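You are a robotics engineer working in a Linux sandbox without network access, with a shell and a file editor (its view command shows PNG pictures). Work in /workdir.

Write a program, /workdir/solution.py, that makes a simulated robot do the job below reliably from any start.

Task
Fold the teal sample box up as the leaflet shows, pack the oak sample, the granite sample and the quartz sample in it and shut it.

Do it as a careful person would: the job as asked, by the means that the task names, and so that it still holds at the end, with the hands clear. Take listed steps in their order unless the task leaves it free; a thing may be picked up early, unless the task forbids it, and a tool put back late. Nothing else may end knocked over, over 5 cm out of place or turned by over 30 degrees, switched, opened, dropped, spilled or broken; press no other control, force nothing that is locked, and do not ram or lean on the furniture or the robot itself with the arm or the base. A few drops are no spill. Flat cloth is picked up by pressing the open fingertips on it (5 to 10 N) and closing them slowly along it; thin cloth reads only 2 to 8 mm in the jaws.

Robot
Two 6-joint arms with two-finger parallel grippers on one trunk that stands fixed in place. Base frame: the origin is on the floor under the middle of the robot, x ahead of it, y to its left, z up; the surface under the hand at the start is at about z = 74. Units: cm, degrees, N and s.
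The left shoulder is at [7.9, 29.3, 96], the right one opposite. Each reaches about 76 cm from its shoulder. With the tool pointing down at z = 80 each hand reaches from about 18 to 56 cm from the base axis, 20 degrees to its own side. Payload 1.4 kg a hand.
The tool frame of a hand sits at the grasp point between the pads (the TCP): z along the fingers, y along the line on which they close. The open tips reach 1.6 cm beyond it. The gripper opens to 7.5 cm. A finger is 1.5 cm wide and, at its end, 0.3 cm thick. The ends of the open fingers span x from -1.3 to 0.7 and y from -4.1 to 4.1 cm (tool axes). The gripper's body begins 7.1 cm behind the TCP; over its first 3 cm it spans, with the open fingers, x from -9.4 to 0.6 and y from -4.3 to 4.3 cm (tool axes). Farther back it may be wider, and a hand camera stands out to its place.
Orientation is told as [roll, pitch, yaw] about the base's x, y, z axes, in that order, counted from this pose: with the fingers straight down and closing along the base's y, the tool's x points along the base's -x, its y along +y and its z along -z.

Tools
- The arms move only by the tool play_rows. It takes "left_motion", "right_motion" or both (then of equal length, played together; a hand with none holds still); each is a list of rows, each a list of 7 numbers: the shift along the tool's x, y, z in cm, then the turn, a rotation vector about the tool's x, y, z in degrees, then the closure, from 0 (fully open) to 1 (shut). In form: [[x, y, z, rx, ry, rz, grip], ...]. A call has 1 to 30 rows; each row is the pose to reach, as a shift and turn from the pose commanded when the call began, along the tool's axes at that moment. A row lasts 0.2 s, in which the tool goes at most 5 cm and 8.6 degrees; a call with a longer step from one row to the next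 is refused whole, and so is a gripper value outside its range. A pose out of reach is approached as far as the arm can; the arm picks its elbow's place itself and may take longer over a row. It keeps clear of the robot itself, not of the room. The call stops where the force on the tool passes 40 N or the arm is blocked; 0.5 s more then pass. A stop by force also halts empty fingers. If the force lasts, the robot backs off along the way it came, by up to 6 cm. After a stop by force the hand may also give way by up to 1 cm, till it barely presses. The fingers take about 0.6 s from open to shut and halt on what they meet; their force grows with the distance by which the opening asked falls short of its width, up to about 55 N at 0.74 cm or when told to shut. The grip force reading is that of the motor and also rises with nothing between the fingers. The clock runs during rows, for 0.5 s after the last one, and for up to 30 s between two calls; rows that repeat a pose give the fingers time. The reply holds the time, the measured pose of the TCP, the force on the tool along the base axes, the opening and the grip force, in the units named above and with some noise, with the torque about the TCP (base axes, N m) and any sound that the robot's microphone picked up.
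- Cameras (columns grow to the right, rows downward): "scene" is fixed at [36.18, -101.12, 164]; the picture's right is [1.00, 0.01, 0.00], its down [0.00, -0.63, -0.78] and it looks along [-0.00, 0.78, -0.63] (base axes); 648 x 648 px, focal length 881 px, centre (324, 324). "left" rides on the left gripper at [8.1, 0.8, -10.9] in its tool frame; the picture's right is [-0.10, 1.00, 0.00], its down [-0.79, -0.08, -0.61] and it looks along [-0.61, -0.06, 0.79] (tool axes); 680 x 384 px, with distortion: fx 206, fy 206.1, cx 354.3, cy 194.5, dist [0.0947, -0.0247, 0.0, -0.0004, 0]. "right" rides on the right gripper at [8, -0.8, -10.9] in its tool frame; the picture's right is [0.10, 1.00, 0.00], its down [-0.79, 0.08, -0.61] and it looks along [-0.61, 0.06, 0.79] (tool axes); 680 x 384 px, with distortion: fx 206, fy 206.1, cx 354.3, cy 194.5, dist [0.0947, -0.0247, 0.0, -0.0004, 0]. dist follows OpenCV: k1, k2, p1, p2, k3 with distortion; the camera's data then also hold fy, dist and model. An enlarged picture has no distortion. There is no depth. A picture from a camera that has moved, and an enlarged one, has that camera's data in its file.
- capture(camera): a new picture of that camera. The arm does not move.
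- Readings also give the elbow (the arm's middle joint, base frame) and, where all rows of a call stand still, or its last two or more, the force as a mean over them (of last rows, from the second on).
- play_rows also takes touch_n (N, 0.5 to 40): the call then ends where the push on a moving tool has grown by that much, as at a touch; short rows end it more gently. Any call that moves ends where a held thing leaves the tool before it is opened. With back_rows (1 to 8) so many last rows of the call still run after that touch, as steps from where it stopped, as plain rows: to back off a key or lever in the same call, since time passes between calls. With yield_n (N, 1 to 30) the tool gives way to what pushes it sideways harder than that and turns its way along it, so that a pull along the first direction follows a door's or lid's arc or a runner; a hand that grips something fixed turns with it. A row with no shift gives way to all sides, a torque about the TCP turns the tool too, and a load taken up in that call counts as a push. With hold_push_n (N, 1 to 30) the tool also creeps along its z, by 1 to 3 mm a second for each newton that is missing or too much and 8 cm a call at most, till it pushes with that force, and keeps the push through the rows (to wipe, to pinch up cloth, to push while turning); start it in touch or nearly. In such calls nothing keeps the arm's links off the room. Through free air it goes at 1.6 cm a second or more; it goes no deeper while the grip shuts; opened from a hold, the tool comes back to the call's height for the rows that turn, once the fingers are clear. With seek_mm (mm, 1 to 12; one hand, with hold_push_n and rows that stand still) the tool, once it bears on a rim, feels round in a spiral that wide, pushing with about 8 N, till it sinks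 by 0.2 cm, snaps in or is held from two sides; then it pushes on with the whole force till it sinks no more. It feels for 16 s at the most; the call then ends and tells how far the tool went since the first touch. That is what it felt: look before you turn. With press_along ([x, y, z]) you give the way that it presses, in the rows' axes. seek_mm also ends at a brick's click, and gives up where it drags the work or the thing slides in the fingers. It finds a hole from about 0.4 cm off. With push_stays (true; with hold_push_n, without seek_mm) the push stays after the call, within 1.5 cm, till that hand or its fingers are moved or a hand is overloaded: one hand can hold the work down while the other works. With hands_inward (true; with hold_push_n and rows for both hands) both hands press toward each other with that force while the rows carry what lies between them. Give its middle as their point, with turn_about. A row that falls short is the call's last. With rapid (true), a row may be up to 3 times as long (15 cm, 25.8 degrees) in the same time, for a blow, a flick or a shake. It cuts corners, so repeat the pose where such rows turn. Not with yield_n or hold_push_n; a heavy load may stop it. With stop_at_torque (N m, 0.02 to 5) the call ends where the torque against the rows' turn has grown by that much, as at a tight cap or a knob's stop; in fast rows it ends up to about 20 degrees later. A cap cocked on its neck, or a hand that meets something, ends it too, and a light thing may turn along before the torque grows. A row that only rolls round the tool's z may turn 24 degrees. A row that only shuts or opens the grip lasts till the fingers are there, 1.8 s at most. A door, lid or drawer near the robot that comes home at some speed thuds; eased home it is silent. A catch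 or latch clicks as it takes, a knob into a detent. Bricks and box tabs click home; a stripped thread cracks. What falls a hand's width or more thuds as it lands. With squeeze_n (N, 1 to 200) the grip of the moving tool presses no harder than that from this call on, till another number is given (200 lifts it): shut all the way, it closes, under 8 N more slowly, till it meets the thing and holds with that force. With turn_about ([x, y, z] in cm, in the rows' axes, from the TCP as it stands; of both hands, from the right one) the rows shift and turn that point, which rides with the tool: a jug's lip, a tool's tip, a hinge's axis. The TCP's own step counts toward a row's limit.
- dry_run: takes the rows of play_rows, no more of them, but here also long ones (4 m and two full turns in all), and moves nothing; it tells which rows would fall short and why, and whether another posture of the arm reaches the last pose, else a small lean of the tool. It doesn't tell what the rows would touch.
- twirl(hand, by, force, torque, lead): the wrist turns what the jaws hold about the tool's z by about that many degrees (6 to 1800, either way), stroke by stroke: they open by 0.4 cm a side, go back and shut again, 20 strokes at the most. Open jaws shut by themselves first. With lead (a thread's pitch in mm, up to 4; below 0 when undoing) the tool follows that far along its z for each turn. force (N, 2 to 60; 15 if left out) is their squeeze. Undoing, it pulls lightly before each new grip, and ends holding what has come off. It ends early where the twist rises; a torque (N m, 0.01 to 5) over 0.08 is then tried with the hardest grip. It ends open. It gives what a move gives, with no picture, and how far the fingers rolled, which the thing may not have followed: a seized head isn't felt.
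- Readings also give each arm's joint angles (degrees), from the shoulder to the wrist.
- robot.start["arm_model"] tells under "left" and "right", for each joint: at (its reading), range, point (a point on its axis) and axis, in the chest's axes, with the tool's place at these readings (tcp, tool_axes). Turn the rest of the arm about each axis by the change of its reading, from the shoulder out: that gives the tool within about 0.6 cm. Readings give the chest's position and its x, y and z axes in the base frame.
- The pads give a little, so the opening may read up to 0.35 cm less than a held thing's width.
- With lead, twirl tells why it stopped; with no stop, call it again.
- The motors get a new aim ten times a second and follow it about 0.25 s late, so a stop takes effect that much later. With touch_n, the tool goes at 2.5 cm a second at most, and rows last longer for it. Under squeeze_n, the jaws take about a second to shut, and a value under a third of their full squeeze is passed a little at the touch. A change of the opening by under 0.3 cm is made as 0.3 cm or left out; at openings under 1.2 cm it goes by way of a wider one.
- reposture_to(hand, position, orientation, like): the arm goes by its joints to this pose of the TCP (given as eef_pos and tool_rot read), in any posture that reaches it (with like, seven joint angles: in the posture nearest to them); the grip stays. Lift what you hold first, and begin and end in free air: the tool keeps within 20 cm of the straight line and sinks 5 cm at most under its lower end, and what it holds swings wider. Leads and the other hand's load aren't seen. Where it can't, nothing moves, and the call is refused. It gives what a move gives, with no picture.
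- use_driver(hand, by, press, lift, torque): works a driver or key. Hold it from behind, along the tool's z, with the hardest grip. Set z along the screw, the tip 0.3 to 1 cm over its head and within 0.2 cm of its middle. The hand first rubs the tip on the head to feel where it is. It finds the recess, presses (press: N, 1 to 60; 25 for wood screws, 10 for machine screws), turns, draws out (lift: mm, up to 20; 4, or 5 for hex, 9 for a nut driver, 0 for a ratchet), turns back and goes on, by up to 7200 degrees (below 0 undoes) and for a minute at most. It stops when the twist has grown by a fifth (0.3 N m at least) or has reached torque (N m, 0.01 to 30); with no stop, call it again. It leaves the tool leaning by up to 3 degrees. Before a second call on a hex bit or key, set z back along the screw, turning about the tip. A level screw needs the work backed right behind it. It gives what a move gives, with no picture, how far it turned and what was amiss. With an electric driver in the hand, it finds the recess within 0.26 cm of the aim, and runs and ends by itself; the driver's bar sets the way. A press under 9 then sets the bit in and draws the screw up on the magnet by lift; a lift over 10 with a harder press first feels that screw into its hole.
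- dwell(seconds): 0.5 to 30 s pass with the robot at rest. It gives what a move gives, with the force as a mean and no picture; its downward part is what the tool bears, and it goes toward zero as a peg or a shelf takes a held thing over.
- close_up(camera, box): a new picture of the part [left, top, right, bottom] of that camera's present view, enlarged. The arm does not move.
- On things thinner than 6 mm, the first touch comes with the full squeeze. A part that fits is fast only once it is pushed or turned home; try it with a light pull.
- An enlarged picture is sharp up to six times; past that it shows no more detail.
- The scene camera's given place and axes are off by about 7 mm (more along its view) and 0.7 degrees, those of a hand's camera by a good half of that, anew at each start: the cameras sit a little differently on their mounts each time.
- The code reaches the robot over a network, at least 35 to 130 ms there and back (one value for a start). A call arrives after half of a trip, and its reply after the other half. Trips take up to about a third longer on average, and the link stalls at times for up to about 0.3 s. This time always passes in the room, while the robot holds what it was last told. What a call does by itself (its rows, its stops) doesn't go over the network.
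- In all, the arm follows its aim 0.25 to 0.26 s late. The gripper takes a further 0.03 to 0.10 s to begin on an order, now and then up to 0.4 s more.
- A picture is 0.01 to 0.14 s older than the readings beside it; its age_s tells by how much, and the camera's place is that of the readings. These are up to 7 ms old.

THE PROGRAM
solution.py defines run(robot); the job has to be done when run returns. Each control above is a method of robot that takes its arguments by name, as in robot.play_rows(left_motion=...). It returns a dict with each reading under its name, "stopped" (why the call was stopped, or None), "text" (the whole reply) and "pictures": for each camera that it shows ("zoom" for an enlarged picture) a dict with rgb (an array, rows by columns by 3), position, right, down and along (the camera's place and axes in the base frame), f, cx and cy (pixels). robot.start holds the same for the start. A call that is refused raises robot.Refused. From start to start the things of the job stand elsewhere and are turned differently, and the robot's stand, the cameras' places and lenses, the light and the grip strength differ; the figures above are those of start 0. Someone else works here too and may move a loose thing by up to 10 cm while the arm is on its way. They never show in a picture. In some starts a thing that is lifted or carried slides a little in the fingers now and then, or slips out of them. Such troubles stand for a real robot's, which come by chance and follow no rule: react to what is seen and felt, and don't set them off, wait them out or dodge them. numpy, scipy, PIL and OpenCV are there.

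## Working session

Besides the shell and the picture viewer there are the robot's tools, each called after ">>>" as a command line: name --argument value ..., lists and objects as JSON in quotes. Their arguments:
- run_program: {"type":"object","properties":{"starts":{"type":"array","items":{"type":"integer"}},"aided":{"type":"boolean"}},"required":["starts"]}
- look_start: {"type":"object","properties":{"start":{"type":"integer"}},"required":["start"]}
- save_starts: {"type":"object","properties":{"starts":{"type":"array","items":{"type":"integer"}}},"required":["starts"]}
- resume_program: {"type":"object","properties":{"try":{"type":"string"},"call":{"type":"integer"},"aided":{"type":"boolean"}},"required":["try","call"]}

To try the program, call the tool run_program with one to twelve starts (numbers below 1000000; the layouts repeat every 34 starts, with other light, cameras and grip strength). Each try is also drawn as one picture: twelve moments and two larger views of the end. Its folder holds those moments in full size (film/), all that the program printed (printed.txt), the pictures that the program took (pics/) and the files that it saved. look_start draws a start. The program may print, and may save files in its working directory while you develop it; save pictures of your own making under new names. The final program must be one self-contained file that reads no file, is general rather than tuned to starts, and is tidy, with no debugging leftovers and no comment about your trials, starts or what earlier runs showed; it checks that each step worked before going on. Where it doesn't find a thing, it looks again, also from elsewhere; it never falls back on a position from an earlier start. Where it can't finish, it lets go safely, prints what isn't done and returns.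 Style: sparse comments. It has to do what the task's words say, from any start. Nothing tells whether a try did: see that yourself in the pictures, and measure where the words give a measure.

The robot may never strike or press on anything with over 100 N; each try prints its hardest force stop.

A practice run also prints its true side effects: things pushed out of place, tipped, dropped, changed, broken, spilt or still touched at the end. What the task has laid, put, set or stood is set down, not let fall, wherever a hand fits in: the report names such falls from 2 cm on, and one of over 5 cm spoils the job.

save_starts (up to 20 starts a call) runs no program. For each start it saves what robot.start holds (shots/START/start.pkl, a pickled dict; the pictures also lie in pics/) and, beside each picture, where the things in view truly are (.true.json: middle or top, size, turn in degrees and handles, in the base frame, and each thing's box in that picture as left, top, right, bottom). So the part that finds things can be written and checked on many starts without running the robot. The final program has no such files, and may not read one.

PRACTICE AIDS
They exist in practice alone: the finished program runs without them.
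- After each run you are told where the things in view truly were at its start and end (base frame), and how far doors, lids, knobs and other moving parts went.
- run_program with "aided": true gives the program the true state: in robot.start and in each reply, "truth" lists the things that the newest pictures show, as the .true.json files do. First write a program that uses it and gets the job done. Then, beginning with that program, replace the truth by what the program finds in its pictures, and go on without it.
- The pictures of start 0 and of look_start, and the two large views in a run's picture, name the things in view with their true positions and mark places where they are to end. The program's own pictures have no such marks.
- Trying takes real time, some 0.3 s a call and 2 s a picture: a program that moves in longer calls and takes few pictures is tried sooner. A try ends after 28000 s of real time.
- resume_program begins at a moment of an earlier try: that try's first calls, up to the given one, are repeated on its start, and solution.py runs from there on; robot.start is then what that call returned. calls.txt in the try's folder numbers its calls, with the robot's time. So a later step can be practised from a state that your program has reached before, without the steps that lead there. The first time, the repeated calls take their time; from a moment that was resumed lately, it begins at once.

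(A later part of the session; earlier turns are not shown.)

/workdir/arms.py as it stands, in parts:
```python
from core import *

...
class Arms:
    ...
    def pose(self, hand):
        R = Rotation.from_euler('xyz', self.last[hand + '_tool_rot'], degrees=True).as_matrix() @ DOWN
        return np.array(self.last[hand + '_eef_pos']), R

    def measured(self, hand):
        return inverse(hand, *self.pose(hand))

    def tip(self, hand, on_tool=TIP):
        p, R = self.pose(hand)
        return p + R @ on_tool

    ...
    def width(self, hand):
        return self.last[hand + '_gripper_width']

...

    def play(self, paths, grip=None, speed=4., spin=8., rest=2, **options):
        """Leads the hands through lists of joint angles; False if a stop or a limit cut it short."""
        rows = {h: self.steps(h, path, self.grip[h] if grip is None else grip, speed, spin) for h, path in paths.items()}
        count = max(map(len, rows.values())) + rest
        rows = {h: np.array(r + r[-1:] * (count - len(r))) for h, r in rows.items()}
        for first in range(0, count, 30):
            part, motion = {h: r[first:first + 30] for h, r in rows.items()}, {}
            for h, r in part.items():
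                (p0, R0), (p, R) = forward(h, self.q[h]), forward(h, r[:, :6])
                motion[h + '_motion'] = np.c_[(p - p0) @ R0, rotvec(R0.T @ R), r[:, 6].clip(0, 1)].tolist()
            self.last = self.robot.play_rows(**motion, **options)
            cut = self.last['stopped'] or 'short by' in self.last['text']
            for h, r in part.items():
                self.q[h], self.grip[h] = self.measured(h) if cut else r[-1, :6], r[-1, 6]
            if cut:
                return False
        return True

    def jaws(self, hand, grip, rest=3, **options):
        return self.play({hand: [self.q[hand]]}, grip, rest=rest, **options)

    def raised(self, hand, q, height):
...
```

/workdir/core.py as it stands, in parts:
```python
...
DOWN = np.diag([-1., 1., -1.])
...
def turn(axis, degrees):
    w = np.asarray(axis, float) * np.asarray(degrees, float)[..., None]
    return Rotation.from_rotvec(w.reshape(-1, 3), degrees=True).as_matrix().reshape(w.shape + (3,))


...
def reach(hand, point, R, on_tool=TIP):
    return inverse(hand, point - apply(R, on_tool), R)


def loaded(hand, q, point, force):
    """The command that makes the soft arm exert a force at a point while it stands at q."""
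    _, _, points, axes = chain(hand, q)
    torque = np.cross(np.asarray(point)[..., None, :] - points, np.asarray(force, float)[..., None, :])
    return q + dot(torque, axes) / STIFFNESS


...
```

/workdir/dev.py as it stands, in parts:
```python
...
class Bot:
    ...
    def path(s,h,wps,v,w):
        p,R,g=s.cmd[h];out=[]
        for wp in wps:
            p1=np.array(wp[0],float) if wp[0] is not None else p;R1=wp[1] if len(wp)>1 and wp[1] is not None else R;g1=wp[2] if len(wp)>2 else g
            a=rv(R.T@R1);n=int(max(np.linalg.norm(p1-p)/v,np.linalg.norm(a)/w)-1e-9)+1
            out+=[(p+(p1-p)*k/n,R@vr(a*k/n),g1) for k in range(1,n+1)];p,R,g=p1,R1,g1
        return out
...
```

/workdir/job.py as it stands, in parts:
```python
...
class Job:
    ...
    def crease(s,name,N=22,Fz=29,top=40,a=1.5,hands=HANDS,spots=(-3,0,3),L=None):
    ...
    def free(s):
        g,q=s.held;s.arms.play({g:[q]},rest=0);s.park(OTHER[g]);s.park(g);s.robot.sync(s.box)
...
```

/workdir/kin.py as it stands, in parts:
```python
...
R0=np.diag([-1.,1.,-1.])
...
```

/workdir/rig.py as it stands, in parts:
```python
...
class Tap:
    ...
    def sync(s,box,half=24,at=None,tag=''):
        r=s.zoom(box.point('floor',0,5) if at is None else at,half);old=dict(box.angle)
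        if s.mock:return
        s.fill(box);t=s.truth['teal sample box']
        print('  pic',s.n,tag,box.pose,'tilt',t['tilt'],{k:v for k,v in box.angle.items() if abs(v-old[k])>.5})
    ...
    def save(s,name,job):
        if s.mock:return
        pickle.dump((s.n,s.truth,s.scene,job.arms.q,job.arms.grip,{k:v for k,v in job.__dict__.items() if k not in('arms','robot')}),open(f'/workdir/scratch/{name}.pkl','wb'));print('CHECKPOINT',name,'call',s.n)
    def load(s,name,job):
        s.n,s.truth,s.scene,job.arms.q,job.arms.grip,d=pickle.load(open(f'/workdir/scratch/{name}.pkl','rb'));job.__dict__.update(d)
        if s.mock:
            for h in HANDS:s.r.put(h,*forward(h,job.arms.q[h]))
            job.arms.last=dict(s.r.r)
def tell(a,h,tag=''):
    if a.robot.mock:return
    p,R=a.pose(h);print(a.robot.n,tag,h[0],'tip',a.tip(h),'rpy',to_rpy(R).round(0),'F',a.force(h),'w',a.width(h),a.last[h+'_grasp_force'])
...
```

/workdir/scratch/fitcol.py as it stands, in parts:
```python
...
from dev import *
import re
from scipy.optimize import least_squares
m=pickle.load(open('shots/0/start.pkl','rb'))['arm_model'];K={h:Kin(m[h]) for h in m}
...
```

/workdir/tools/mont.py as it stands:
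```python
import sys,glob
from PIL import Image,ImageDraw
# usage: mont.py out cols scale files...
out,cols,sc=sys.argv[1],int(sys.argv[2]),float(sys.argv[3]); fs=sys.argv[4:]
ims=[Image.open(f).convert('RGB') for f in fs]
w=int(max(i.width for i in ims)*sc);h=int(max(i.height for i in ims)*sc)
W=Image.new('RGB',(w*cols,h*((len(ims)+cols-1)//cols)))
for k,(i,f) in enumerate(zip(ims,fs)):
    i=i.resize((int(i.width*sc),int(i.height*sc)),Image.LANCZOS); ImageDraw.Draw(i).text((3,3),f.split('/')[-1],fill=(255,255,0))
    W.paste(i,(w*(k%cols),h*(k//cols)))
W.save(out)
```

>>> resume_program --try "030_start2" --call 70 --aided true

```text
start 2: the program ran to its end; ended at 324 s after 74 calls; force stops 0; side effects: none; picture: runs/033_start2/film.png
truly, at the start (base frame, cm): teal sample box middle [38.0, 2.9, 74.1], turned 4.0 degrees; oak sample middle [39.7, 46.0, 75.0], turned 92.0 degrees; teal sample box inside top [37.9, 3.1, 74.3], turned 4.0 degrees; granite sample middle [36.8, -26.3, 75.0], turned 143.0 degrees; quartz sample middle [57.8, -21.0, 75.0], turned -96.0 degrees; teal sample box left front ear middle [26.6, -8.6, 74.1], turned to -0.0 degrees (shut 90.0, open 0.0); teal sample box left back ear middle [25.2, 12.6, 74.1], turned to 0.0 degrees (shut 90.0, open 0.0); teal sample box back wall middle [37.2, 13.5, 74.1], turned to -0.0 degrees (shut 90.0, open 0.0); teal sample box inner wall middle [39.1, -13.2, 74.1], turned to -0.0 degrees (shut 90.0, open 0.0); teal sample box wall top middle [38.9, -10.4, 74.1], turned to -0.0 degrees (shut 90.0, open 0.0); teal sample box front wall middle [38.7, -7.7, 74.1], turned to -0.0 degrees (shut 90.0, open 0.0); teal sample box left side middle [25.9, 2.1, 74.1], turned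 to 0.0 degrees (shut 90.0, open 0.0); teal sample box left lid wing middle [25.4, 23.2, 74.1], turned to 0.0 degrees (shut 90.0, open 0.0); teal sample box lid middle [36.5, 23.6, 74.1], turned to 0.0 degrees (shut 90.0, open 0.0); teal sample box right back ear middle [49.3, 14.3, 74.1], turned to 0.0 degrees (shut 90.0, open 0.0); teal sample box right lid wing middle [47.6, 24.7, 74.1], turned to 0.0 degrees (shut 90.0, open 0.0)
truly, at the end (base frame, cm): teal sample box middle [39.9, 2.2, 74.2], turned 3.0 degrees; oak sample middle [39.7, 46.0, 75.0], turned 92.0 degrees; teal sample box inside top [39.9, 2.3, 74.3], turned 3.0 degrees; granite sample middle [36.8, -26.3, 75.0], turned 143.0 degrees; quartz sample middle [57.8, -21.0, 75.0], turned -96.0 degrees; teal sample box lid flap middle [38.4, 32.5, 74.2], turned to 0.0 degrees (shut 90.0, open 0.0); teal sample box lid middle [38.9, 22.9, 74.1], turned to 0.1 degrees (shut 90.0, open 0.0); teal sample box left lid wing middle [27.8, 22.6, 74.2], turned to 0.0 degrees (shut 90.0, open 0.0); teal sample box inner wall middle [40.4, -8.0, 80.4], turned to 67.5 degrees (shut 90.0, open 0.0); teal sample box wall top middle [40.5, -9.3, 78.2], turned to 10.5 degrees (shut 90.0, open 0.0); teal sample box right lid wing middle [49.9, 23.8, 74.2], turned to 0.0 degrees (shut 90.0, open 0.0); teal sample box left back ear middle [28.1, 11.7, 76.5], turned to -34.7 degrees (shut 90.0, open 0.0); teal sample box back wall middle [39.4, 12.8, 74.2], turned to -0.1 degrees (shut 90.0, open 0.0); teal sample box left front ear middle [33.5, -6.3, 76.8], turned to 84.5 degrees (shut 90.0, open 0.0); teal sample box front wall middle [40.4, -7.6, 76.0], turned to 50.2 degrees (shut 90.0, open 0.0); teal sample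 box right back ear middle [50.2, 13.1, 76.6], turned to -22.6 degrees (shut 90.0, open 0.0)
truly, parts that move: teal sample box left front ear turns from 90 (shut) to 0 (open) degrees: -0 at the start, -46.1 to 160.2 on the way, 84.5 at the end; teal sample box left back ear turns from 90 (shut) to 0 (open) degrees: 0 at the start, -46.1 to 0 on the way, -34.7 at the end; teal sample box back wall turns from 90 (shut) to 0 (open) degrees: -0 at the start, -0.5 to 1 on the way, -0.1 at the end; teal sample box inner wall turns from 90 (shut) to 0 (open) degrees: -0 at the start, -0 to 119.2 on the way, 67.5 at the end; teal sample box wall top turns from 90 (shut) to 0 (open) degrees: -0 at the start, -0.1 to 27.8 on the way, 10.5 at the end; teal sample box front wall turns from 90 (shut) to 0 (open) degrees: -0 at the start, -0.1 to 92.2 on the way, 50.2 at the end; teal sample box left side turns from 90 (shut) to 0 (open) degrees: 0 at the start, 0 to 152.4 on the way, 86.7 at the end; teal sample box left lid wing turns from 90 (shut) to 0 (open) degrees: 0 at the start, 0 to 0 on the way, 0 at the end
16 cop -2.2 r -3.2 r tip [ 38.6 -14.9  73.8] rpy [ -1. -11.   3.] F [-1.2 -1.  26.9] w 7.47 0.1
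117 clamp r tip [ 38.6 -14.7  73.8] rpy [  0. -11.   3.] F [-1.4 -0.4 26. ] w 5.36 14.2
118 rolled r tip [ 39.2 -13.3  76.4] rpy [-53.  -7.  13.] F [ 2.4  0.5 28.5] w 4.31 15.6
  pic 119  [40.   2.1  3. ] tilt 0 {'inner wall': 53.3}
  !! 120 ['stopped in row 3 (right hand): the held thing left the tool; the commanded pose is now the measured one']
  pic 124  [40.   2.4  3. ] tilt 0 {'left front ear': 81.9, 'wall top': -0.1, 'inner wall': 24.8}
CHECKPOINT b3b call 124
roll
 pair right [ 41.1 -17.7  74.1] [35. -0.  3.] margin 2.3 holder [39.7  8.4 74.3] [ 0.  0. 60.] 2.8
126 hold l tip [39.3  9.5 73.9] rpy [ 2. -2. 59.] F [ 0.8  1.  18.4] w 0.0 38.0
128 down r tip [ 41.2 -18.   73.9] rpy [34. -0.  3.] F [-0.5 -0.   0.3] w 0.0 42.0
129 pusher [ 40.6 -11.   80.4] want [ 40.7 -10.6  81.5] r tip [ 40.6 -11.   80.4] rpy [35.  0.  3.] F [ 0.5 -2.5 -1.5] w 0.0 42.5
  pic 130  [40.   2.4  3. ] tilt 1 {'left side': 82.8, 'right side': 79.8, 'front wall': 32.0, 'wall top': 9.0, 'inner wall': 41.1, 'back wall': 1.0}
131 pusher [ 40.8 -10.2  81.8] want [ 40.7 -10.6  81.5] r tip [ 41.  -12.6  80.1] rpy [35. -1.  3.] F [ 0.4 -1.1 -0.1] w 5.95 0.0
  pic 132  [40.   2.4  3. ] tilt 0 {'front wall': 43.5, 'wall top': 7.5, 'inner wall': 37.6, 'back wall': 0.2}
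133 pusher [40.  -1.8 79.4] want [40.2 -1.6 79.2] r tip [40.1 -4.3 77.7] rpy [35.  0.  3.] F [ 0.  -2.2  4.2] w 5.98 0.3
  pic 134  [40.   2.4  3. ] tilt 0 {'left side': 81.6, 'left front ear': 104.6, 'right front ear': 101.6, 'front wall': 92.2, 'wall top': 15.7, 'inner wall': 70.5}
  !! 135 ['stopped in row 7 (right hand): the held thing left the tool; the commanded pose is now the measured one']
135 pusher [40.  -2.5 77.9] want [40.3 -2.4 77. ] r tip [40.1 -4.3 76.9] rpy [27.  1.  3.] F [-1.3 -3.7  8.7] w 3.94 2.9
  pic 136  [40.   2.5  3. ] tilt 0 {'left side': 82.2, 'right side': 82.1, 'left front ear': 89.5, 'right front ear': 89.5, 'front wall': 89.2, 'wall top': 13.3, 'inner wall': 104.9}
137 pusher [40.2 -4.4 77.1] want [40.4 -4.8 75.5] r tip [40.3 -4.9 77.1] rpy [0. 0. 3.] F [-1.5 -2.6 11.7] w 2.36 23.4
  pic 138  [40.   2.7  3. ] tilt 0 {'left side': 85.0, 'right side': 85.0, 'wall top': 27.8, 'inner wall': 115.9}
CHECKPOINT b4 call 138
  pic 144  [39.9  2.2  3. ] tilt 0 {'left side': 86.7, 'right side': 87.5, 'left front ear': 84.5, 'right front ear': 85.2, 'front wall': 50.2, 'wall top': 10.5, 'inner wall': 67.5}
```

```bash
cd /workdir; head -28 runs/033*/printed.txt | cut -c1-200; ls runs/033*/pics; python tools/mont.py scratch/a.png 3 0.8 $(ls runs/033*/pics/*.png | tail -6)
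```

```text
sweep left side
 pair right [27.4  1.8 77.9] [-12. -10.  81.] margin 2.7 holder [43.1  2.7 74.3] [16. 26. 94.] 2.0
72 hold l tip [42.8  3.6 73.9] rpy [16. 22. 94.] F [-0.5  1.7 15.1] w 0.0 38.1
74 down r tip [27.5  2.1 78.2] rpy [-12. -11.  81.] F [-0.3 -0.2  0.2] w 0.0 42.1
75 160 want [34.   2.2 75.9] [-3.6 -0.2 25.6] r tip [34.1  1.9 75.7] rpy [-13. -10.  81.] F [-3.2 -1.1 24. ] w 0.0 41.9
  pic 76  [40.1  2.5  3. ] tilt 0 {'left side': 152.4, 'left front ear': -46.1, 'left back ear': -46.1}
  pic 81  [40.1  2.5  3. ] tilt 0 {'left side': 86.3, 'left front ear': -34.8, 'left back ear': -34.8}
sweep right side
 pair left [52.3  3.1 78. ] [-1.  8. 80.] margin 2.8 holder [34.1  2.2 74.3] [ 15.   0. -60.] 2.5
83 hold r tip [33.   0.7 73.7] rpy [ 12.  -2. -60.] F [-0.6 -1.7 15. ] w 0.0 42.5
85 down l tip [52.7  3.3 78.6] rpy [-2.  8. 79.] F [0.  0.4 0.5] w 0.0 38.3
86 160 want [46.2  2.8 75.9] [ 3.6  0.2 25.6] l tip [46.6  4.  75. ] rpy [-1.  6. 80.] F [ 5.   0.4 21.8] w 0.0 38.0
  pic 87  [40.1  2.5  3. ] tilt 0 {'left side': 81.7, 'right side': 149.4, 'left front ear': -34.2, 'right front ear': -36.2, 'right back ear': -36.2}
  pic 92  [40.1  2.5  3. ] tilt 0 {'right side': 87.2, 'right front ear': -22.6, 'right back ear': -22.6}
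CHECKPOINT b2 call 92
ear left front ear
 pair right [26.8 -8.1 76.4] [  0.   0. -60.] margin 2.2 holder [34.8  7.2 74.3] [-15.  -0.  -0.] 2.3
94 hold l tip [34.6  8.1 74. ] rpy [-13.   0.  -0.] F [-0.4  1.  10.7] w 0.0 37.6
96 want [33.2 -2.4 77.4] [ 2.3 -1.4  0.3] r tip [32.3 -2.3 77.7] rpy [ -1.   1. -59.] F [-0.2 -0.6  0. ] w 0.0 42.6
  pic 97  [40.1  2.5  3. ] tilt 0 {'left front ear': 160.2}
  pic 102  [40.1  2.5  3. ] tilt 0 {'left front ear': 84.2}
ear right front ear
 pair right [53.8 -7.4 76.8] [  0.   0. -80.] margin 1.8 holder [40.1  2.5 74.3] [  15.   -0. -120.] 2.3
104 hold l tip [39.1  3.1 74.2] rpy [  13.   -0. -120.] F [-2.1  1.5 13.1] w 0.0 38.1
106 want [47.2 -1.7 77.1] [-2.1 -1.6  0.1] r tip [48.9 -1.3 77.9] rpy [  4.   1. -80.] F [-2.4 -1.6  0.3] w 0.0 42.7
  pic 107  [40.   2.6  3. ] tilt 0 {'right side': 77.6, 'right front ear': 159.1}
  pic 112  [40.   2.6  3. ] tilt 0 {'right front ear': 83.4}
CHECKPOINT b3 call 112
094_zoom.json
094_zoom.png
102_zoom.json
102_zoom.png
108_zoom.json
108_zoom.png
115_zoom.json
115_zoom.png
121_zoom.json
121_zoom.png
127_zoom.json
127_zoom.png
133_zoom.json
133_zoom.png
139_zoom.json
139_zoom.png
145_zoom.json
145_zoom.png
153_zoom.json
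153_zoom.png
159_zoom.json
159_zoom.png
166_zoom.json
166_zoom.png
168_zoom.json
168_zoom.png
170_zoom.json
170_zoom.png
172_zoom.json
172_zoom.png
174_zoom.json
174_zoom.png
181_zoom.json
181_zoom.png
```

View /workdir/scratch/a.png

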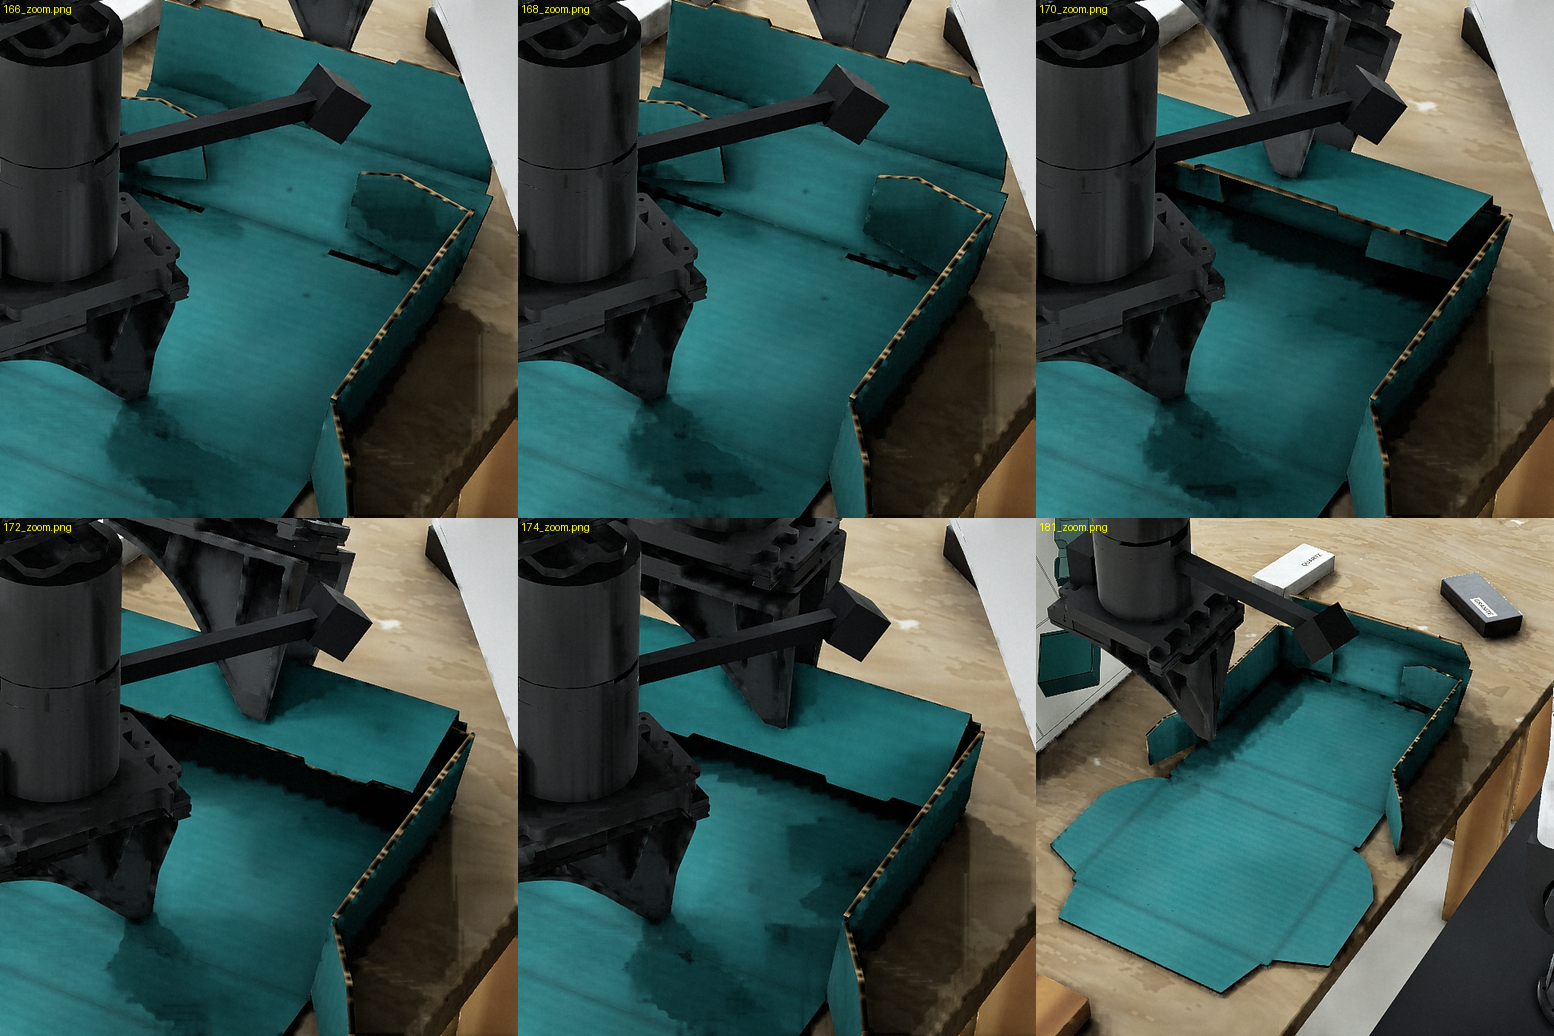

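```bash
cd /workdir
python - <<'E'
s=open('arms.py').read()
s=s.replace("def play(self, paths, grip=None, speed=4., spin=8., rest=2, **options):","def play(self, paths, grip=None, speed=4., spin=8., rest=2, carrying=False, **options):")
s=s.replace("""            if cut:
                return False
""","""            if cut and not carrying and 'left the tool' in self.last['text']:
                at = first + int(re.search(r'in row (\\d+)', self.last['text'])[1])
                left = {h: r[min(at, count - 1):] for h, r in rows.items()}
                return self.play({h: r[:, :6] for h, r in left.items()}, next(iter(left.values()))[:, 6], speed, spin, 0, **options)
            if cut:
                return False
""")
s=s.replace("from core import *","import re\nfrom core import *")
open('arms.py','w').write(s)
E
cat > solution.py <<'E'
import sys;sys.path.insert(0,'/workdir')
from job import *
def run(robot):
    robot=Tap(robot);j=Job(robot);robot.load('b4',j);b=j.box;A=j.arms;robot.n=136
    h='right';A.q[h]=A.measured(h);A.grip[h]=1-A.width(h)/7.5
    H,e,n,m=b.crease('front wall');R0=turn(Z,b.pose[2])@DOWN
    def at(out,up,lean,w,F):
        P=H+n*out+m*up;return loaded(h,reach(h,P,turn(e,-lean)@R0,[0,w/2,1.6]),P,F)
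    A.play({h:[at(-3.3,2.8,20,3.8,-Z*9),at(-3.2,2,8,3.5,-Z*14)]},[1-3.8/7.5,1-3.5/7.5],speed=1,spin=3,squeeze_n=200);tell(A,h);robot.sync(b,13,H)
    A.play({h:[at(-3.2,.6,0,3.4,-Z*15)]},[1-3.4/7.5],speed=1,spin=3);tell(A,h);robot.sync(b,13,H)
    A.play({h:[at(-2,.9,0,2,-Z*3),at(-.8,.9,0,1,-Z*0)]},[1-2/7.5,1],speed=.4,spin=3,rest=5,squeeze_n=35);tell(A,h);robot.sync(b,13,H)
    A.jaws(h,1,5,squeeze_n=200);tell(A,h);robot.sync(b,13,H)
    robot.save('b5',j)
    A.jaws(h,.6);robot.sync(b,13,H);A.play({h:[A.raised(h,A.q[h],7)]},rest=0);j.free()
E
python rig.py 2
```

```text
mock done 0 s
```

>>> resume_program --try "033_start2" --call 136 --aided true

```text
start 2: the program ran to its end; ended at 330 s after 16 calls; force stops 1, the hardest at 46 N; side effects: sample box front is still touched; sample box inner is still touched; picture: runs/034_start2/film.png
truly, at the start (base frame, cm): teal sample box middle [38.0, 2.9, 74.1], turned 4.0 degrees; oak sample middle [39.7, 46.0, 75.0], turned 92.0 degrees; teal sample box inside top [37.9, 3.1, 74.3], turned 4.0 degrees; granite sample middle [36.8, -26.3, 75.0], turned 143.0 degrees; quartz sample middle [57.8, -21.0, 75.0], turned -96.0 degrees; teal sample box left front ear middle [26.6, -8.6, 74.1], turned to -0.0 degrees (shut 90.0, open 0.0); teal sample box left back ear middle [25.2, 12.6, 74.1], turned to 0.0 degrees (shut 90.0, open 0.0); teal sample box back wall middle [37.2, 13.5, 74.1], turned to -0.0 degrees (shut 90.0, open 0.0); teal sample box inner wall middle [39.1, -13.2, 74.1], turned to -0.0 degrees (shut 90.0, open 0.0); teal sample box wall top middle [38.9, -10.4, 74.1], turned to -0.0 degrees (shut 90.0, open 0.0); teal sample box front wall middle [38.7, -7.7, 74.1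], turned to -0.0 degrees (shut 90.0, open 0.0); teal sample box left side middle [25.9, 2.1, 74.1], turned to 0.0 degrees (shut 90.0, open 0.0); teal sample box left lid wing middle [25.4, 23.2, 74.1], turned to 0.0 degrees (shut 90.0, open 0.0); teal sample box lid middle [36.5, 23.6, 74.1], turned to 0.0 degrees (shut 90.0, open 0.0); teal sample box right back ear middle [49.3, 14.3, 74.1], turned to 0.0 degrees (shut 90.0, open 0.0); teal sample box right lid wing middle [47.6, 24.7, 74.1], turned to 0.0 degrees (shut 90.0, open 0.0)
truly, at the end (base frame, cm): teal sample box middle [33.7, -24.1, 88.7], turned 0.0 degrees; oak sample middle [39.7, 46.0, 75.0], turned 92.0 degrees; teal sample box inside top [33.7, -23.9, 88.8], turned 0.0 degrees; granite sample middle [36.8, -26.3, 75.0], turned 143.0 degrees; quartz sample middle [57.8, -21.0, 75.0], turned -96.0 degrees; teal sample box front wall middle [33.3, -30.5, 94.4], turned to 90.1 degrees (shut 90.0, open 0.0); teal sample box inner wall middle [33.3, -28.8, 94.6], turned to 126.6 degrees (shut 90.0, open 0.0); teal sample box wall top middle [33.2, -29.2, 96.8], turned to 25.2 degrees (shut 90.0, open 0.0); teal sample box left front ear middle [26.5, -30.1, 94.0], turned to 89.7 degrees (shut 90.0, open 0.0); teal sample box right front ear middle [40.2, -30.2, 94.7], turned to 89.7 degrees (shut 90.0, open 0.0); teal sample box left side middle [23.8, -23.0, 90.4], turned to 87.2 degrees (shut 90.0, open 0.0); teal sample box right side middle [43.3, -23.2, 91.5], turned to 87.2 degrees (shut 90.0, open 0.0); teal sample box back wall middle [34.0, -14.5, 84.2], turned to -1.3 degrees (shut 90.0, open 0.0); teal sample box left back ear middle [22.6, -13.9, 86.0], turned to -34.6 degrees (shut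 90.0, open 0.0); teal sample box right back ear middle [44.7, -13.8, 87.1], turned to -22.5 degrees (shut 90.0, open 0.0); teal sample box lid middle [34.3, -5.4, 79.7], turned to -0.2 degrees (shut 90.0, open 0.0)
truly, parts that move: teal sample box left front ear turns from 90 (shut) to 0 (open) degrees: -0 at the start, -46.1 to 160.2 on the way, 89.7 at the end; teal sample box left back ear turns from 90 (shut) to 0 (open) degrees: 0 at the start, -46.1 to 0 on the way, -34.6 at the end; teal sample box back wall turns from 90 (shut) to 0 (open) degrees: -0 at the start, -3.2 to 3.4 on the way, -1.3 at the end; teal sample box inner wall turns from 90 (shut) to 0 (open) degrees: -0 at the start, -0 to 127.2 on the way, 126.6 at the end; teal sample box wall top turns from 90 (shut) to 0 (open) degrees: -0 at the start, -0.1 to 25.7 on the way, 25.2 at the end; teal sample box front wall turns from 90 (shut) to 0 (open) degrees: -0 at the start, -0.1 to 92.2 on the way, 90.1 at the end; teal sample box left side turns from 90 (shut) to 0 (open) degrees: 0 at the start, 0 to 152.4 on the way, 87.2 at the end; teal sample box left lid wing turns from 90 (shut) to 0 (open) degrees: 0 at the start, 0 to 0 on the way, 0 at the end
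137  r tip [40.1 -4.5 76.3] rpy [7. 1. 3.] F [-1.  -1.7 15.2] w 3.56 3.0
  pic 138  [39.9  2.5  3. ] tilt 0 {'left side': 84.0, 'right side': 84.0, 'left front ear': 91.1, 'right front ear': 91.1, 'front wall': 90.6, 'wall top': 22.2, 'inner wall': 111.3}
  !! 139 ['stopped in row 5 (right hand): the force on the tool passed its limit at 46 N (the readings are from after the stop); the commanded pose is now the measured one']
139  r tip [40.  -4.7 74.2] rpy [-0.  1.  3.] F [ 3.2 -3.7 26.9] w 3.44 3.9
  pic 140  [39.9  2.3  3. ] tilt 0 {'left side': 85.2, 'right side': 85.2, 'left front ear': 89.5, 'right front ear': 89.5, 'front wall': 89.5, 'wall top': 23.9, 'inner wall': 117.0}
141  r tip [40.1 -5.  74.3] rpy [-0.  1.  3.] F [ 1.7  1.5 -0.6] w 3.35 30.6
  pic 142  [39.8  2.2  3. ] tilt 0 {'wall top': 19.1, 'inner wall': 122.1}
143  r tip [40.1 -5.1 74.3] rpy [-0.  1.  3.] F [ 1.5  1.8 -0.5] w 3.25 49.9
  pic 144  [39.8  2.1  3. ] tilt 0 {'wall top': 16.5, 'inner wall': 125.7}
CHECKPOINT b5 call 144
  pic 146  [39.8  2.1  3. ] tilt 0 {}
  !! 150 ['stopped in row 10 (right hand): the held thing left the tool; the commanded pose is now the measured one']
  pic 152  [ 33.7 -24.1   0. ] tilt 25 {'left side': 87.2, 'right side': 87.2, 'wall top': 25.2, 'inner wall': 126.6, 'back wall': -1.3}
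```

```bash
cd /workdir; ls runs/034*/pics/*.png; python - <<'E'
from PIL import Image
import glob
f=sorted(glob.glob('runs/034*/pics/*.png'))
ims=[Image.open(x) for x in f[:4]]
W=Image.new('RGB',(1600,1200))
for i,im in enumerate(ims):
    W.paste(im.crop((380,180,648,381)).resize((800,600),Image.LANCZOS),(i%2*800,i//2*600))
W.save('scratch/a.png')
E
```

```text
runs/034_start2/pics/174_zoom.png
runs/034_start2/pics/176_zoom.png
runs/034_start2/pics/178_zoom.png
runs/034_start2/pics/180_zoom.png
runs/034_start2/pics/183_zoom.png
runs/034_start2/pics/185_zoom.png
runs/034_start2/pics/191_zoom.png
```

View /workdir/scratch/a.png

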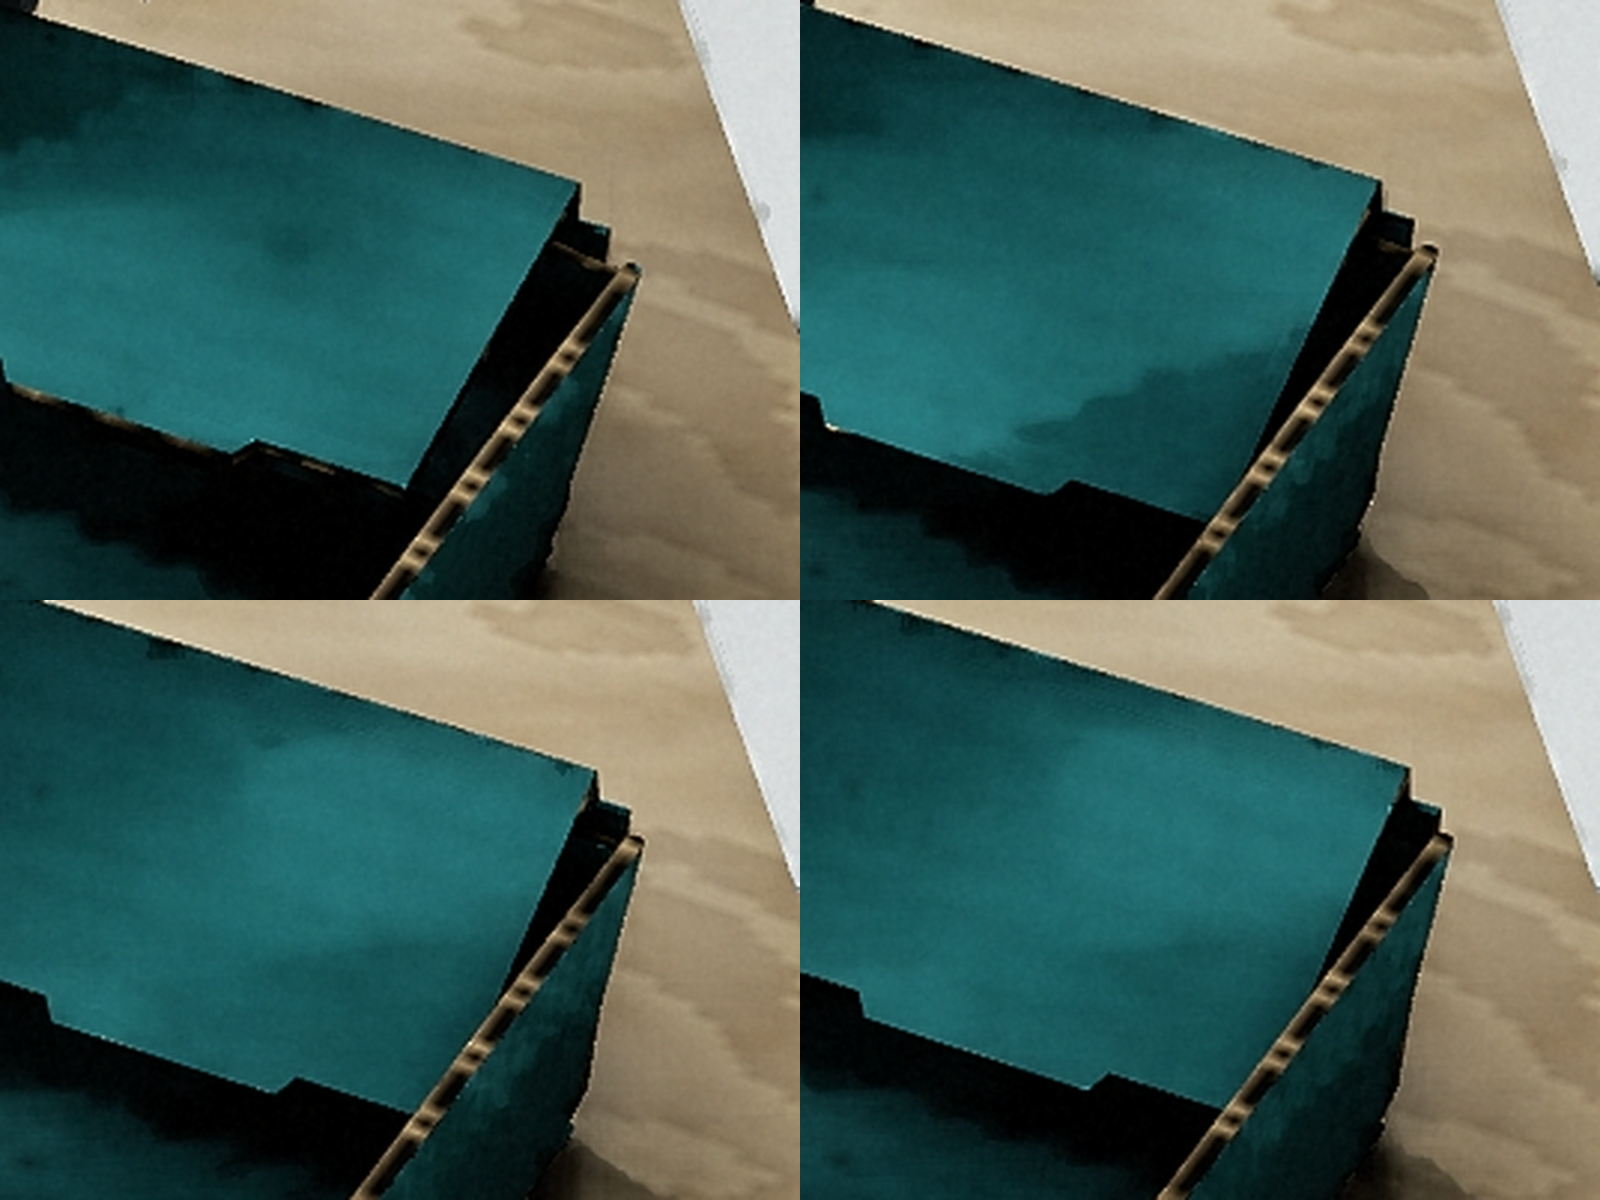

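```bash
cd /workdir; cat > solution.py <<'E'
import sys;sys.path.insert(0,'/workdir')
from job import *
def run(robot):
    robot=Tap(robot);j=Job(robot);robot.load('b4',j);b=j.box;A=j.arms;robot.n=136
    h='right';A.q[h]=A.measured(h);A.grip[h]=1-A.width(h)/7.5
    H,e,n,m=b.crease('front wall');R0=turn(Z,b.pose[2])@DOWN
    def at(out,up,lean,w,F):
        P=H+n*out+m*up;return loaded(h,reach(h,P,turn(e,-lean)@R0,[0,w/2,1.6]),P,F)
    for out,up,lean,w,F in((-3.1,2.8,12,3.3,12),(-2.5,2.3,4,2.6,17),(-1.9,1.9,0,1.9,20),(-1.3,1.5,0,1.2,20),(-.9,1.3,0,0,20)):
        A.play({h:[at(out,up,lean,max(w,.9),-Z*F)]},[1-w/7.5],speed=.6,spin=3,rest=3,squeeze_n=200);tell(A,h);robot.sync(b,13,H)
    robot.save('b5',j)
    A.play({h:[A.measured(h)]});A.jaws(h,.3);robot.sync(b,13,H);A.play({h:[A.raised(h,A.q[h],7)]},rest=0);j.free()
E
python rig.py 2
```

```text
mock done 0 s
```

>>> resume_program --try "033_start2" --call 136 --aided true

```text
start 2: the program ran to its end; ended at 336 s after 20 calls; force stops 0; side effects: none; picture: runs/035_start2/film.png
truly, at the start (base frame, cm): teal sample box middle [38.0, 2.9, 74.1], turned 4.0 degrees; oak sample middle [39.7, 46.0, 75.0], turned 92.0 degrees; teal sample box inside top [37.9, 3.1, 74.3], turned 4.0 degrees; granite sample middle [36.8, -26.3, 75.0], turned 143.0 degrees; quartz sample middle [57.8, -21.0, 75.0], turned -96.0 degrees; teal sample box left front ear middle [26.6, -8.6, 74.1], turned to -0.0 degrees (shut 90.0, open 0.0); teal sample box left back ear middle [25.2, 12.6, 74.1], turned to 0.0 degrees (shut 90.0, open 0.0); teal sample box back wall middle [37.2, 13.5, 74.1], turned to -0.0 degrees (shut 90.0, open 0.0); teal sample box inner wall middle [39.1, -13.2, 74.1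], turned to -0.0 degrees (shut 90.0, open 0.0); teal sample box wall top middle [38.9, -10.4, 74.1], turned to -0.0 degrees (shut 90.0, open 0.0); teal sample box front wall middle [38.7, -7.7, 74.1], turned to -0.0 degrees (shut 90.0, open 0.0); teal sample box left side middle [25.9, 2.1, 74.1], turned to 0.0 degrees (shut 90.0, open 0.0); teal sample box left lid wing middle [25.4, 23.2, 74.1], turned to 0.0 degrees (shut 90.0, open 0.0); teal sample box lid middle [36.5, 23.6, 74.1], turned to 0.0 degrees (shut 90.0, open 0.0); teal sample box right back ear middle [49.3, 14.3, 74.1], turned to 0.0 degrees (shut 90.0, open 0.0); teal sample box right lid wing middle [47.6, 24.7, 74.1], turned to 0.0 degrees (shut 90.0, open 0.0)
truly, at the end (base frame, cm): teal sample box middle [39.9, 2.5, 74.2], turned 3.0 degrees; oak sample middle [39.7, 46.0, 75.0], turned 92.0 degrees; teal sample box inside top [39.9, 2.7, 74.3], turned 3.0 degrees; granite sample middle [36.8, -26.3, 75.0], turned 143.0 degrees; quartz sample middle [57.8, -21.0, 75.0], turned -96.0 degrees; teal sample box lid flap middle [38.4, 32.9, 74.2], turned to 0.0 degrees (shut 90.0, open 0.0); teal sample box lid middle [38.9, 23.2, 74.1], turned to 0.1 degrees (shut 90.0, open 0.0); teal sample box left lid wing middle [27.8, 23.0, 74.2], turned to 0.0 degrees (shut 90.0, open 0.0); teal sample box wall top middle [40.4, -8.8, 78.3], turned to 15.8 degrees (shut 90.0, open 0.0); teal sample box left back ear middle [28.1, 12.1, 76.5], turned to -34.6 degrees (shut 90.0, open 0.0); teal sample box right lid wing middle [50.0, 24.1, 74.2], turned to 0.0 degrees (shut 90.0, open 0.0); teal sample box inner wall middle [40.4, -7.1, 80.1], turned to 74.1 degrees (shut 90.0, open 0.0); teal sample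 box back wall middle [39.4, 13.1, 74.2], turned to -0.1 degrees (shut 90.0, open 0.0); teal sample box left front ear middle [33.4, -5.9, 76.8], turned to 84.5 degrees (shut 90.0, open 0.0); teal sample box front wall middle [40.4, -7.2, 76.1], turned to 51.3 degrees (shut 90.0, open 0.0); teal sample box right back ear middle [50.2, 13.4, 76.5], turned to -22.5 degrees (shut 90.0, open 0.0)
truly, parts that move: teal sample box left front ear turns from 90 (shut) to 0 (open) degrees: -0 at the start, -0 to 90 on the way, 84.5 at the end; teal sample box left back ear turns from 90 (shut) to 0 (open) degrees: 0 at the start, -34.6 to 0 on the way, -34.6 at the end; teal sample box back wall turns from 90 (shut) to 0 (open) degrees: -0 at the start, -0.1 to 3.4 on the way, -0.1 at the end; teal sample box inner wall turns from 90 (shut) to 0 (open) degrees: -0 at the start, -0 to 125.4 on the way, 74.1 at the end; teal sample box wall top turns from 90 (shut) to 0 (open) degrees: -0 at the start, -0 to 36.4 on the way, 15.8 at the end; teal sample box front wall turns from 90 (shut) to 0 (open) degrees: -0 at the start, -0 to 90.4 on the way, 51.3 at the end; teal sample box left side turns from 90 (shut) to 0 (open) degrees: 0 at the start, 0 to 87.1 on the way, 86.4 at the end; teal sample box left lid wing turns from 90 (shut) to 0 (open) degrees: 0 at the start, 0 to 0 on the way, 0 at the end
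  !! 137 ['stopped in row 2 (right hand): the held thing left the tool; the commanded pose is now the measured one']
  !! 138 ['stopped in row 12 (right hand): the held thing left the tool; the commanded pose is now the measured one']
139  r tip [40.2 -4.4 76.3] rpy [11.  0.  3.] F [-1.3  0.   8.1] w 3.25 2.1
  pic 140  [39.8  2.9  3. ] tilt 0 {'wall top': 17.5, 'inner wall': 118.8}
141  r tip [40.1 -4.7 75.8] rpy [3. 1. 3.] F [-1.3 -0.1 14.5] w 2.64 4.7
  pic 142  [39.9  2.8  3. ] tilt 0 {'left side': 86.1, 'right side': 86.1, 'wall top': 32.3, 'inner wall': 119.7}
143  r tip [40.1 -5.3 74.1] rpy [0. 2. 3.] F [-0.9 -4.3 12.9] w 2.54 45.4
  pic 144  [39.9  2.1  3. ] tilt 0 {'left side': 86.8, 'right side': 86.8, 'front wall': 90.4, 'wall top': 31.5, 'inner wall': 124.6}
145  r tip [40.1 -5.3 74. ] rpy [0. 2. 3.] F [ 0.7 -2.9 15.1] w 2.51 45.2
  pic 146  [39.9  2.1  3. ] tilt 0 {}
147  r tip [40.1 -5.4 74. ] rpy [0. 2. 3.] F [ 0.3 -2.1 15.4] w 2.51 44.9
  pic 148  [39.9  2.1  3. ] tilt 0 {}
CHECKPOINT b5 call 148
  pic 151  [40.   1.8  3. ] tilt 0 {'left front ear': 87.5, 'right front ear': 87.6, 'front wall': 71.3, 'wall top': 15.8, 'inner wall': 74.3}
  pic 156  [39.9  2.5  3. ] tilt 0 {'left side': 86.4, 'left front ear': 84.5, 'right front ear': 84.9, 'front wall': 51.3}
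```

```bash
cd /workdir; cat > solution.py <<'E'
import sys;sys.path.insert(0,'/workdir')
from job import *
def run(robot):
    robot=Tap(robot);j=Job(robot);robot.load('b4',j);b=j.box;A=j.arms
    h='right';H,e,n,m=b.crease('front wall')
    A.jaws(h,1,8,squeeze_n=200);tell(A,h);robot.sync(b,13,H)
    for i in range(3):
        if A.width(h)<1.1:break
        A.play({h:[A.raised(h,A.q[h],-.5)]},speed=.3);tell(A,h);robot.sync(b,13,H)
    robot.save('b5',j)
    A.play({h:[A.measured(h)]});A.jaws(h,.3);robot.sync(b,13,H);A.play({h:[A.raised(h,A.q[h],7)]},rest=0);j.free()
E
python rig.py 2
```

```text
mock done 0 s
```

>>> resume_program --try "033_start2" --call 138 --aided true

```text
start 2: the program ran to its end; ended at 328 s after 10 calls; force stops 0; side effects: none; picture: runs/036_start2/film.png
truly, at the start (base frame, cm): teal sample box middle [38.0, 2.9, 74.1], turned 4.0 degrees; oak sample middle [39.7, 46.0, 75.0], turned 92.0 degrees; teal sample box inside top [37.9, 3.1, 74.3], turned 4.0 degrees; granite sample middle [36.8, -26.3, 75.0], turned 143.0 degrees; quartz sample middle [57.8, -21.0, 75.0], turned -96.0 degrees; teal sample box left front ear middle [26.6, -8.6, 74.1], turned to -0.0 degrees (shut 90.0, open 0.0); teal sample box left back ear middle [25.2, 12.6, 74.1], turned to 0.0 degrees (shut 90.0, open 0.0); teal sample box back wall middle [37.2, 13.5, 74.1], turned to -0.0 degrees (shut 90.0, open 0.0); teal sample box inner wall middle [39.1, -13.2, 74.1], turned to -0.0 degrees (shut 90.0, open 0.0); teal sample box wall top middle [38.9, -10.4, 74.1], turned to -0.0 degrees (shut 90.0, open 0.0); teal sample box front wall middle [38.7, -7.7, 74.1], turned to -0.0 degrees (shut 90.0, open 0.0); teal sample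 box left side middle [25.9, 2.1, 74.1], turned to 0.0 degrees (shut 90.0, open 0.0); teal sample box left lid wing middle [25.4, 23.2, 74.1], turned to 0.0 degrees (shut 90.0, open 0.0); teal sample box lid middle [36.5, 23.6, 74.1], turned to 0.0 degrees (shut 90.0, open 0.0); teal sample box right back ear middle [49.3, 14.3, 74.1], turned to 0.0 degrees (shut 90.0, open 0.0); teal sample box right lid wing middle [47.6, 24.7, 74.1], turned to 0.0 degrees (shut 90.0, open 0.0)
truly, at the end (base frame, cm): teal sample box middle [40.0, 2.3, 74.2], turned 3.0 degrees; oak sample middle [39.7, 46.0, 75.0], turned 92.0 degrees; teal sample box inside top [40.0, 2.5, 74.3], turned 3.0 degrees; granite sample middle [36.8, -26.3, 75.0], turned 143.0 degrees; quartz sample middle [57.8, -21.0, 75.0], turned -96.0 degrees; teal sample box lid flap middle [38.4, 32.7, 74.2], turned to 0.0 degrees (shut 90.0, open 0.0); teal sample box lid middle [38.9, 23.0, 74.1], turned to 0.0 degrees (shut 90.0, open 0.0); teal sample box left lid wing middle [27.8, 22.8, 74.2], turned to 0.0 degrees (shut 90.0, open 0.0); teal sample box right lid wing middle [49.9, 23.9, 74.2], turned to 0.0 degrees (shut 90.0, open 0.0); teal sample box wall top middle [40.6, -9.0, 78.3], turned to 25.4 degrees (shut 90.0, open 0.0); teal sample box left back ear middle [28.1, 11.8, 76.5], turned to -34.6 degrees (shut 90.0, open 0.0); teal sample box inner wall middle [40.5, -7.0, 79.9], turned to 71.0 degrees (shut 90.0, open 0.0); teal sample box back wall middle [39.4, 12.9, 74.2], turned to -0.0 degrees (shut 90.0, open 0.0); teal sample box left front ear middle [33.5, -6.1, 76.8], turned to 84.6 degrees (shut 90.0, open 0.0); teal sample box front wall middle [40.5, -7.4, 76.1], turned to 51.1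 degrees (shut 90.0, open 0.0); teal sample box right back ear middle [50.2, 13.2, 76.6], turned to -22.5 degrees (shut 90.0, open 0.0)
truly, parts that move: teal sample box left front ear turns from 90 (shut) to 0 (open) degrees: -0 at the start, -0 to 90 on the way, 84.6 at the end; teal sample box left back ear turns from 90 (shut) to 0 (open) degrees: 0 at the start, -34.6 to 0 on the way, -34.6 at the end; teal sample box back wall turns from 90 (shut) to 0 (open) degrees: -0 at the start, -0 to -0 on the way, -0 at the end; teal sample box inner wall turns from 90 (shut) to 0 (open) degrees: -0 at the start, -0 to 124.6 on the way, 71 at the end; teal sample box wall top turns from 90 (shut) to 0 (open) degrees: -0 at the start, -0 to 55.2 on the way, 25.4 at the end; teal sample box front wall turns from 90 (shut) to 0 (open) degrees: -0 at the start, -0 to 90.6 on the way, 51.1 at the end; teal sample box left side turns from 90 (shut) to 0 (open) degrees: 0 at the start, 0 to 87.5 on the way, 86.7 at the end; teal sample box left lid wing turns from 90 (shut) to 0 (open) degrees: 0 at the start, 0 to 0 on the way, 0 at the end
139  r tip [40.3 -5.5 77. ] rpy [-2.  0.  3.] F [-1.2 -3.   9.8] w 0.99 47.5
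  pic 140  [40.   2.7  3. ] tilt 0 {'left side': 87.2, 'right side': 87.2, 'front wall': 90.6, 'wall top': 49.4, 'inner wall': 124.5}
CHECKPOINT b5 call 140
  pic 143  [40.1  2.5  3. ] tilt 0 {'left front ear': 89.1, 'front wall': 85.0, 'wall top': 35.5, 'inner wall': 98.4}
  pic 148  [40.   2.3  3. ] tilt 0 {'left side': 86.7, 'left front ear': 84.6, 'front wall': 51.1, 'wall top': 25.4, 'inner wall': 71.0}
```

```bash
cd /workdir
cat > solution.py <<'E'
import sys;sys.path.insert(0,'/workdir')
from job import *
def run(robot):
    robot=Tap(robot);j=Job(robot);robot.load('b5',j);b=j.box;A=j.arms
    h='right';H,e,n,m=b.crease('front wall')
    A.jaws(h,1,4,squeeze_n=12);tell(A,h)
    for i in range(4):
        A.play({h:[A.raised(h,A.q[h],-.7)]},speed=.3);tell(A,h);robot.sync(b,13,H)
        if A.tip(h)[2]<75.3:break
    A.jaws(h,1,6,squeeze_n=200);tell(A,h);robot.sync(b,13,H)
    robot.save('b6',j)
    A.play({h:[A.measured(h)]});A.jaws(h,.2);robot.sync(b,13,H)
E
python rig.py 2
```

```text
mock done 0 s
```

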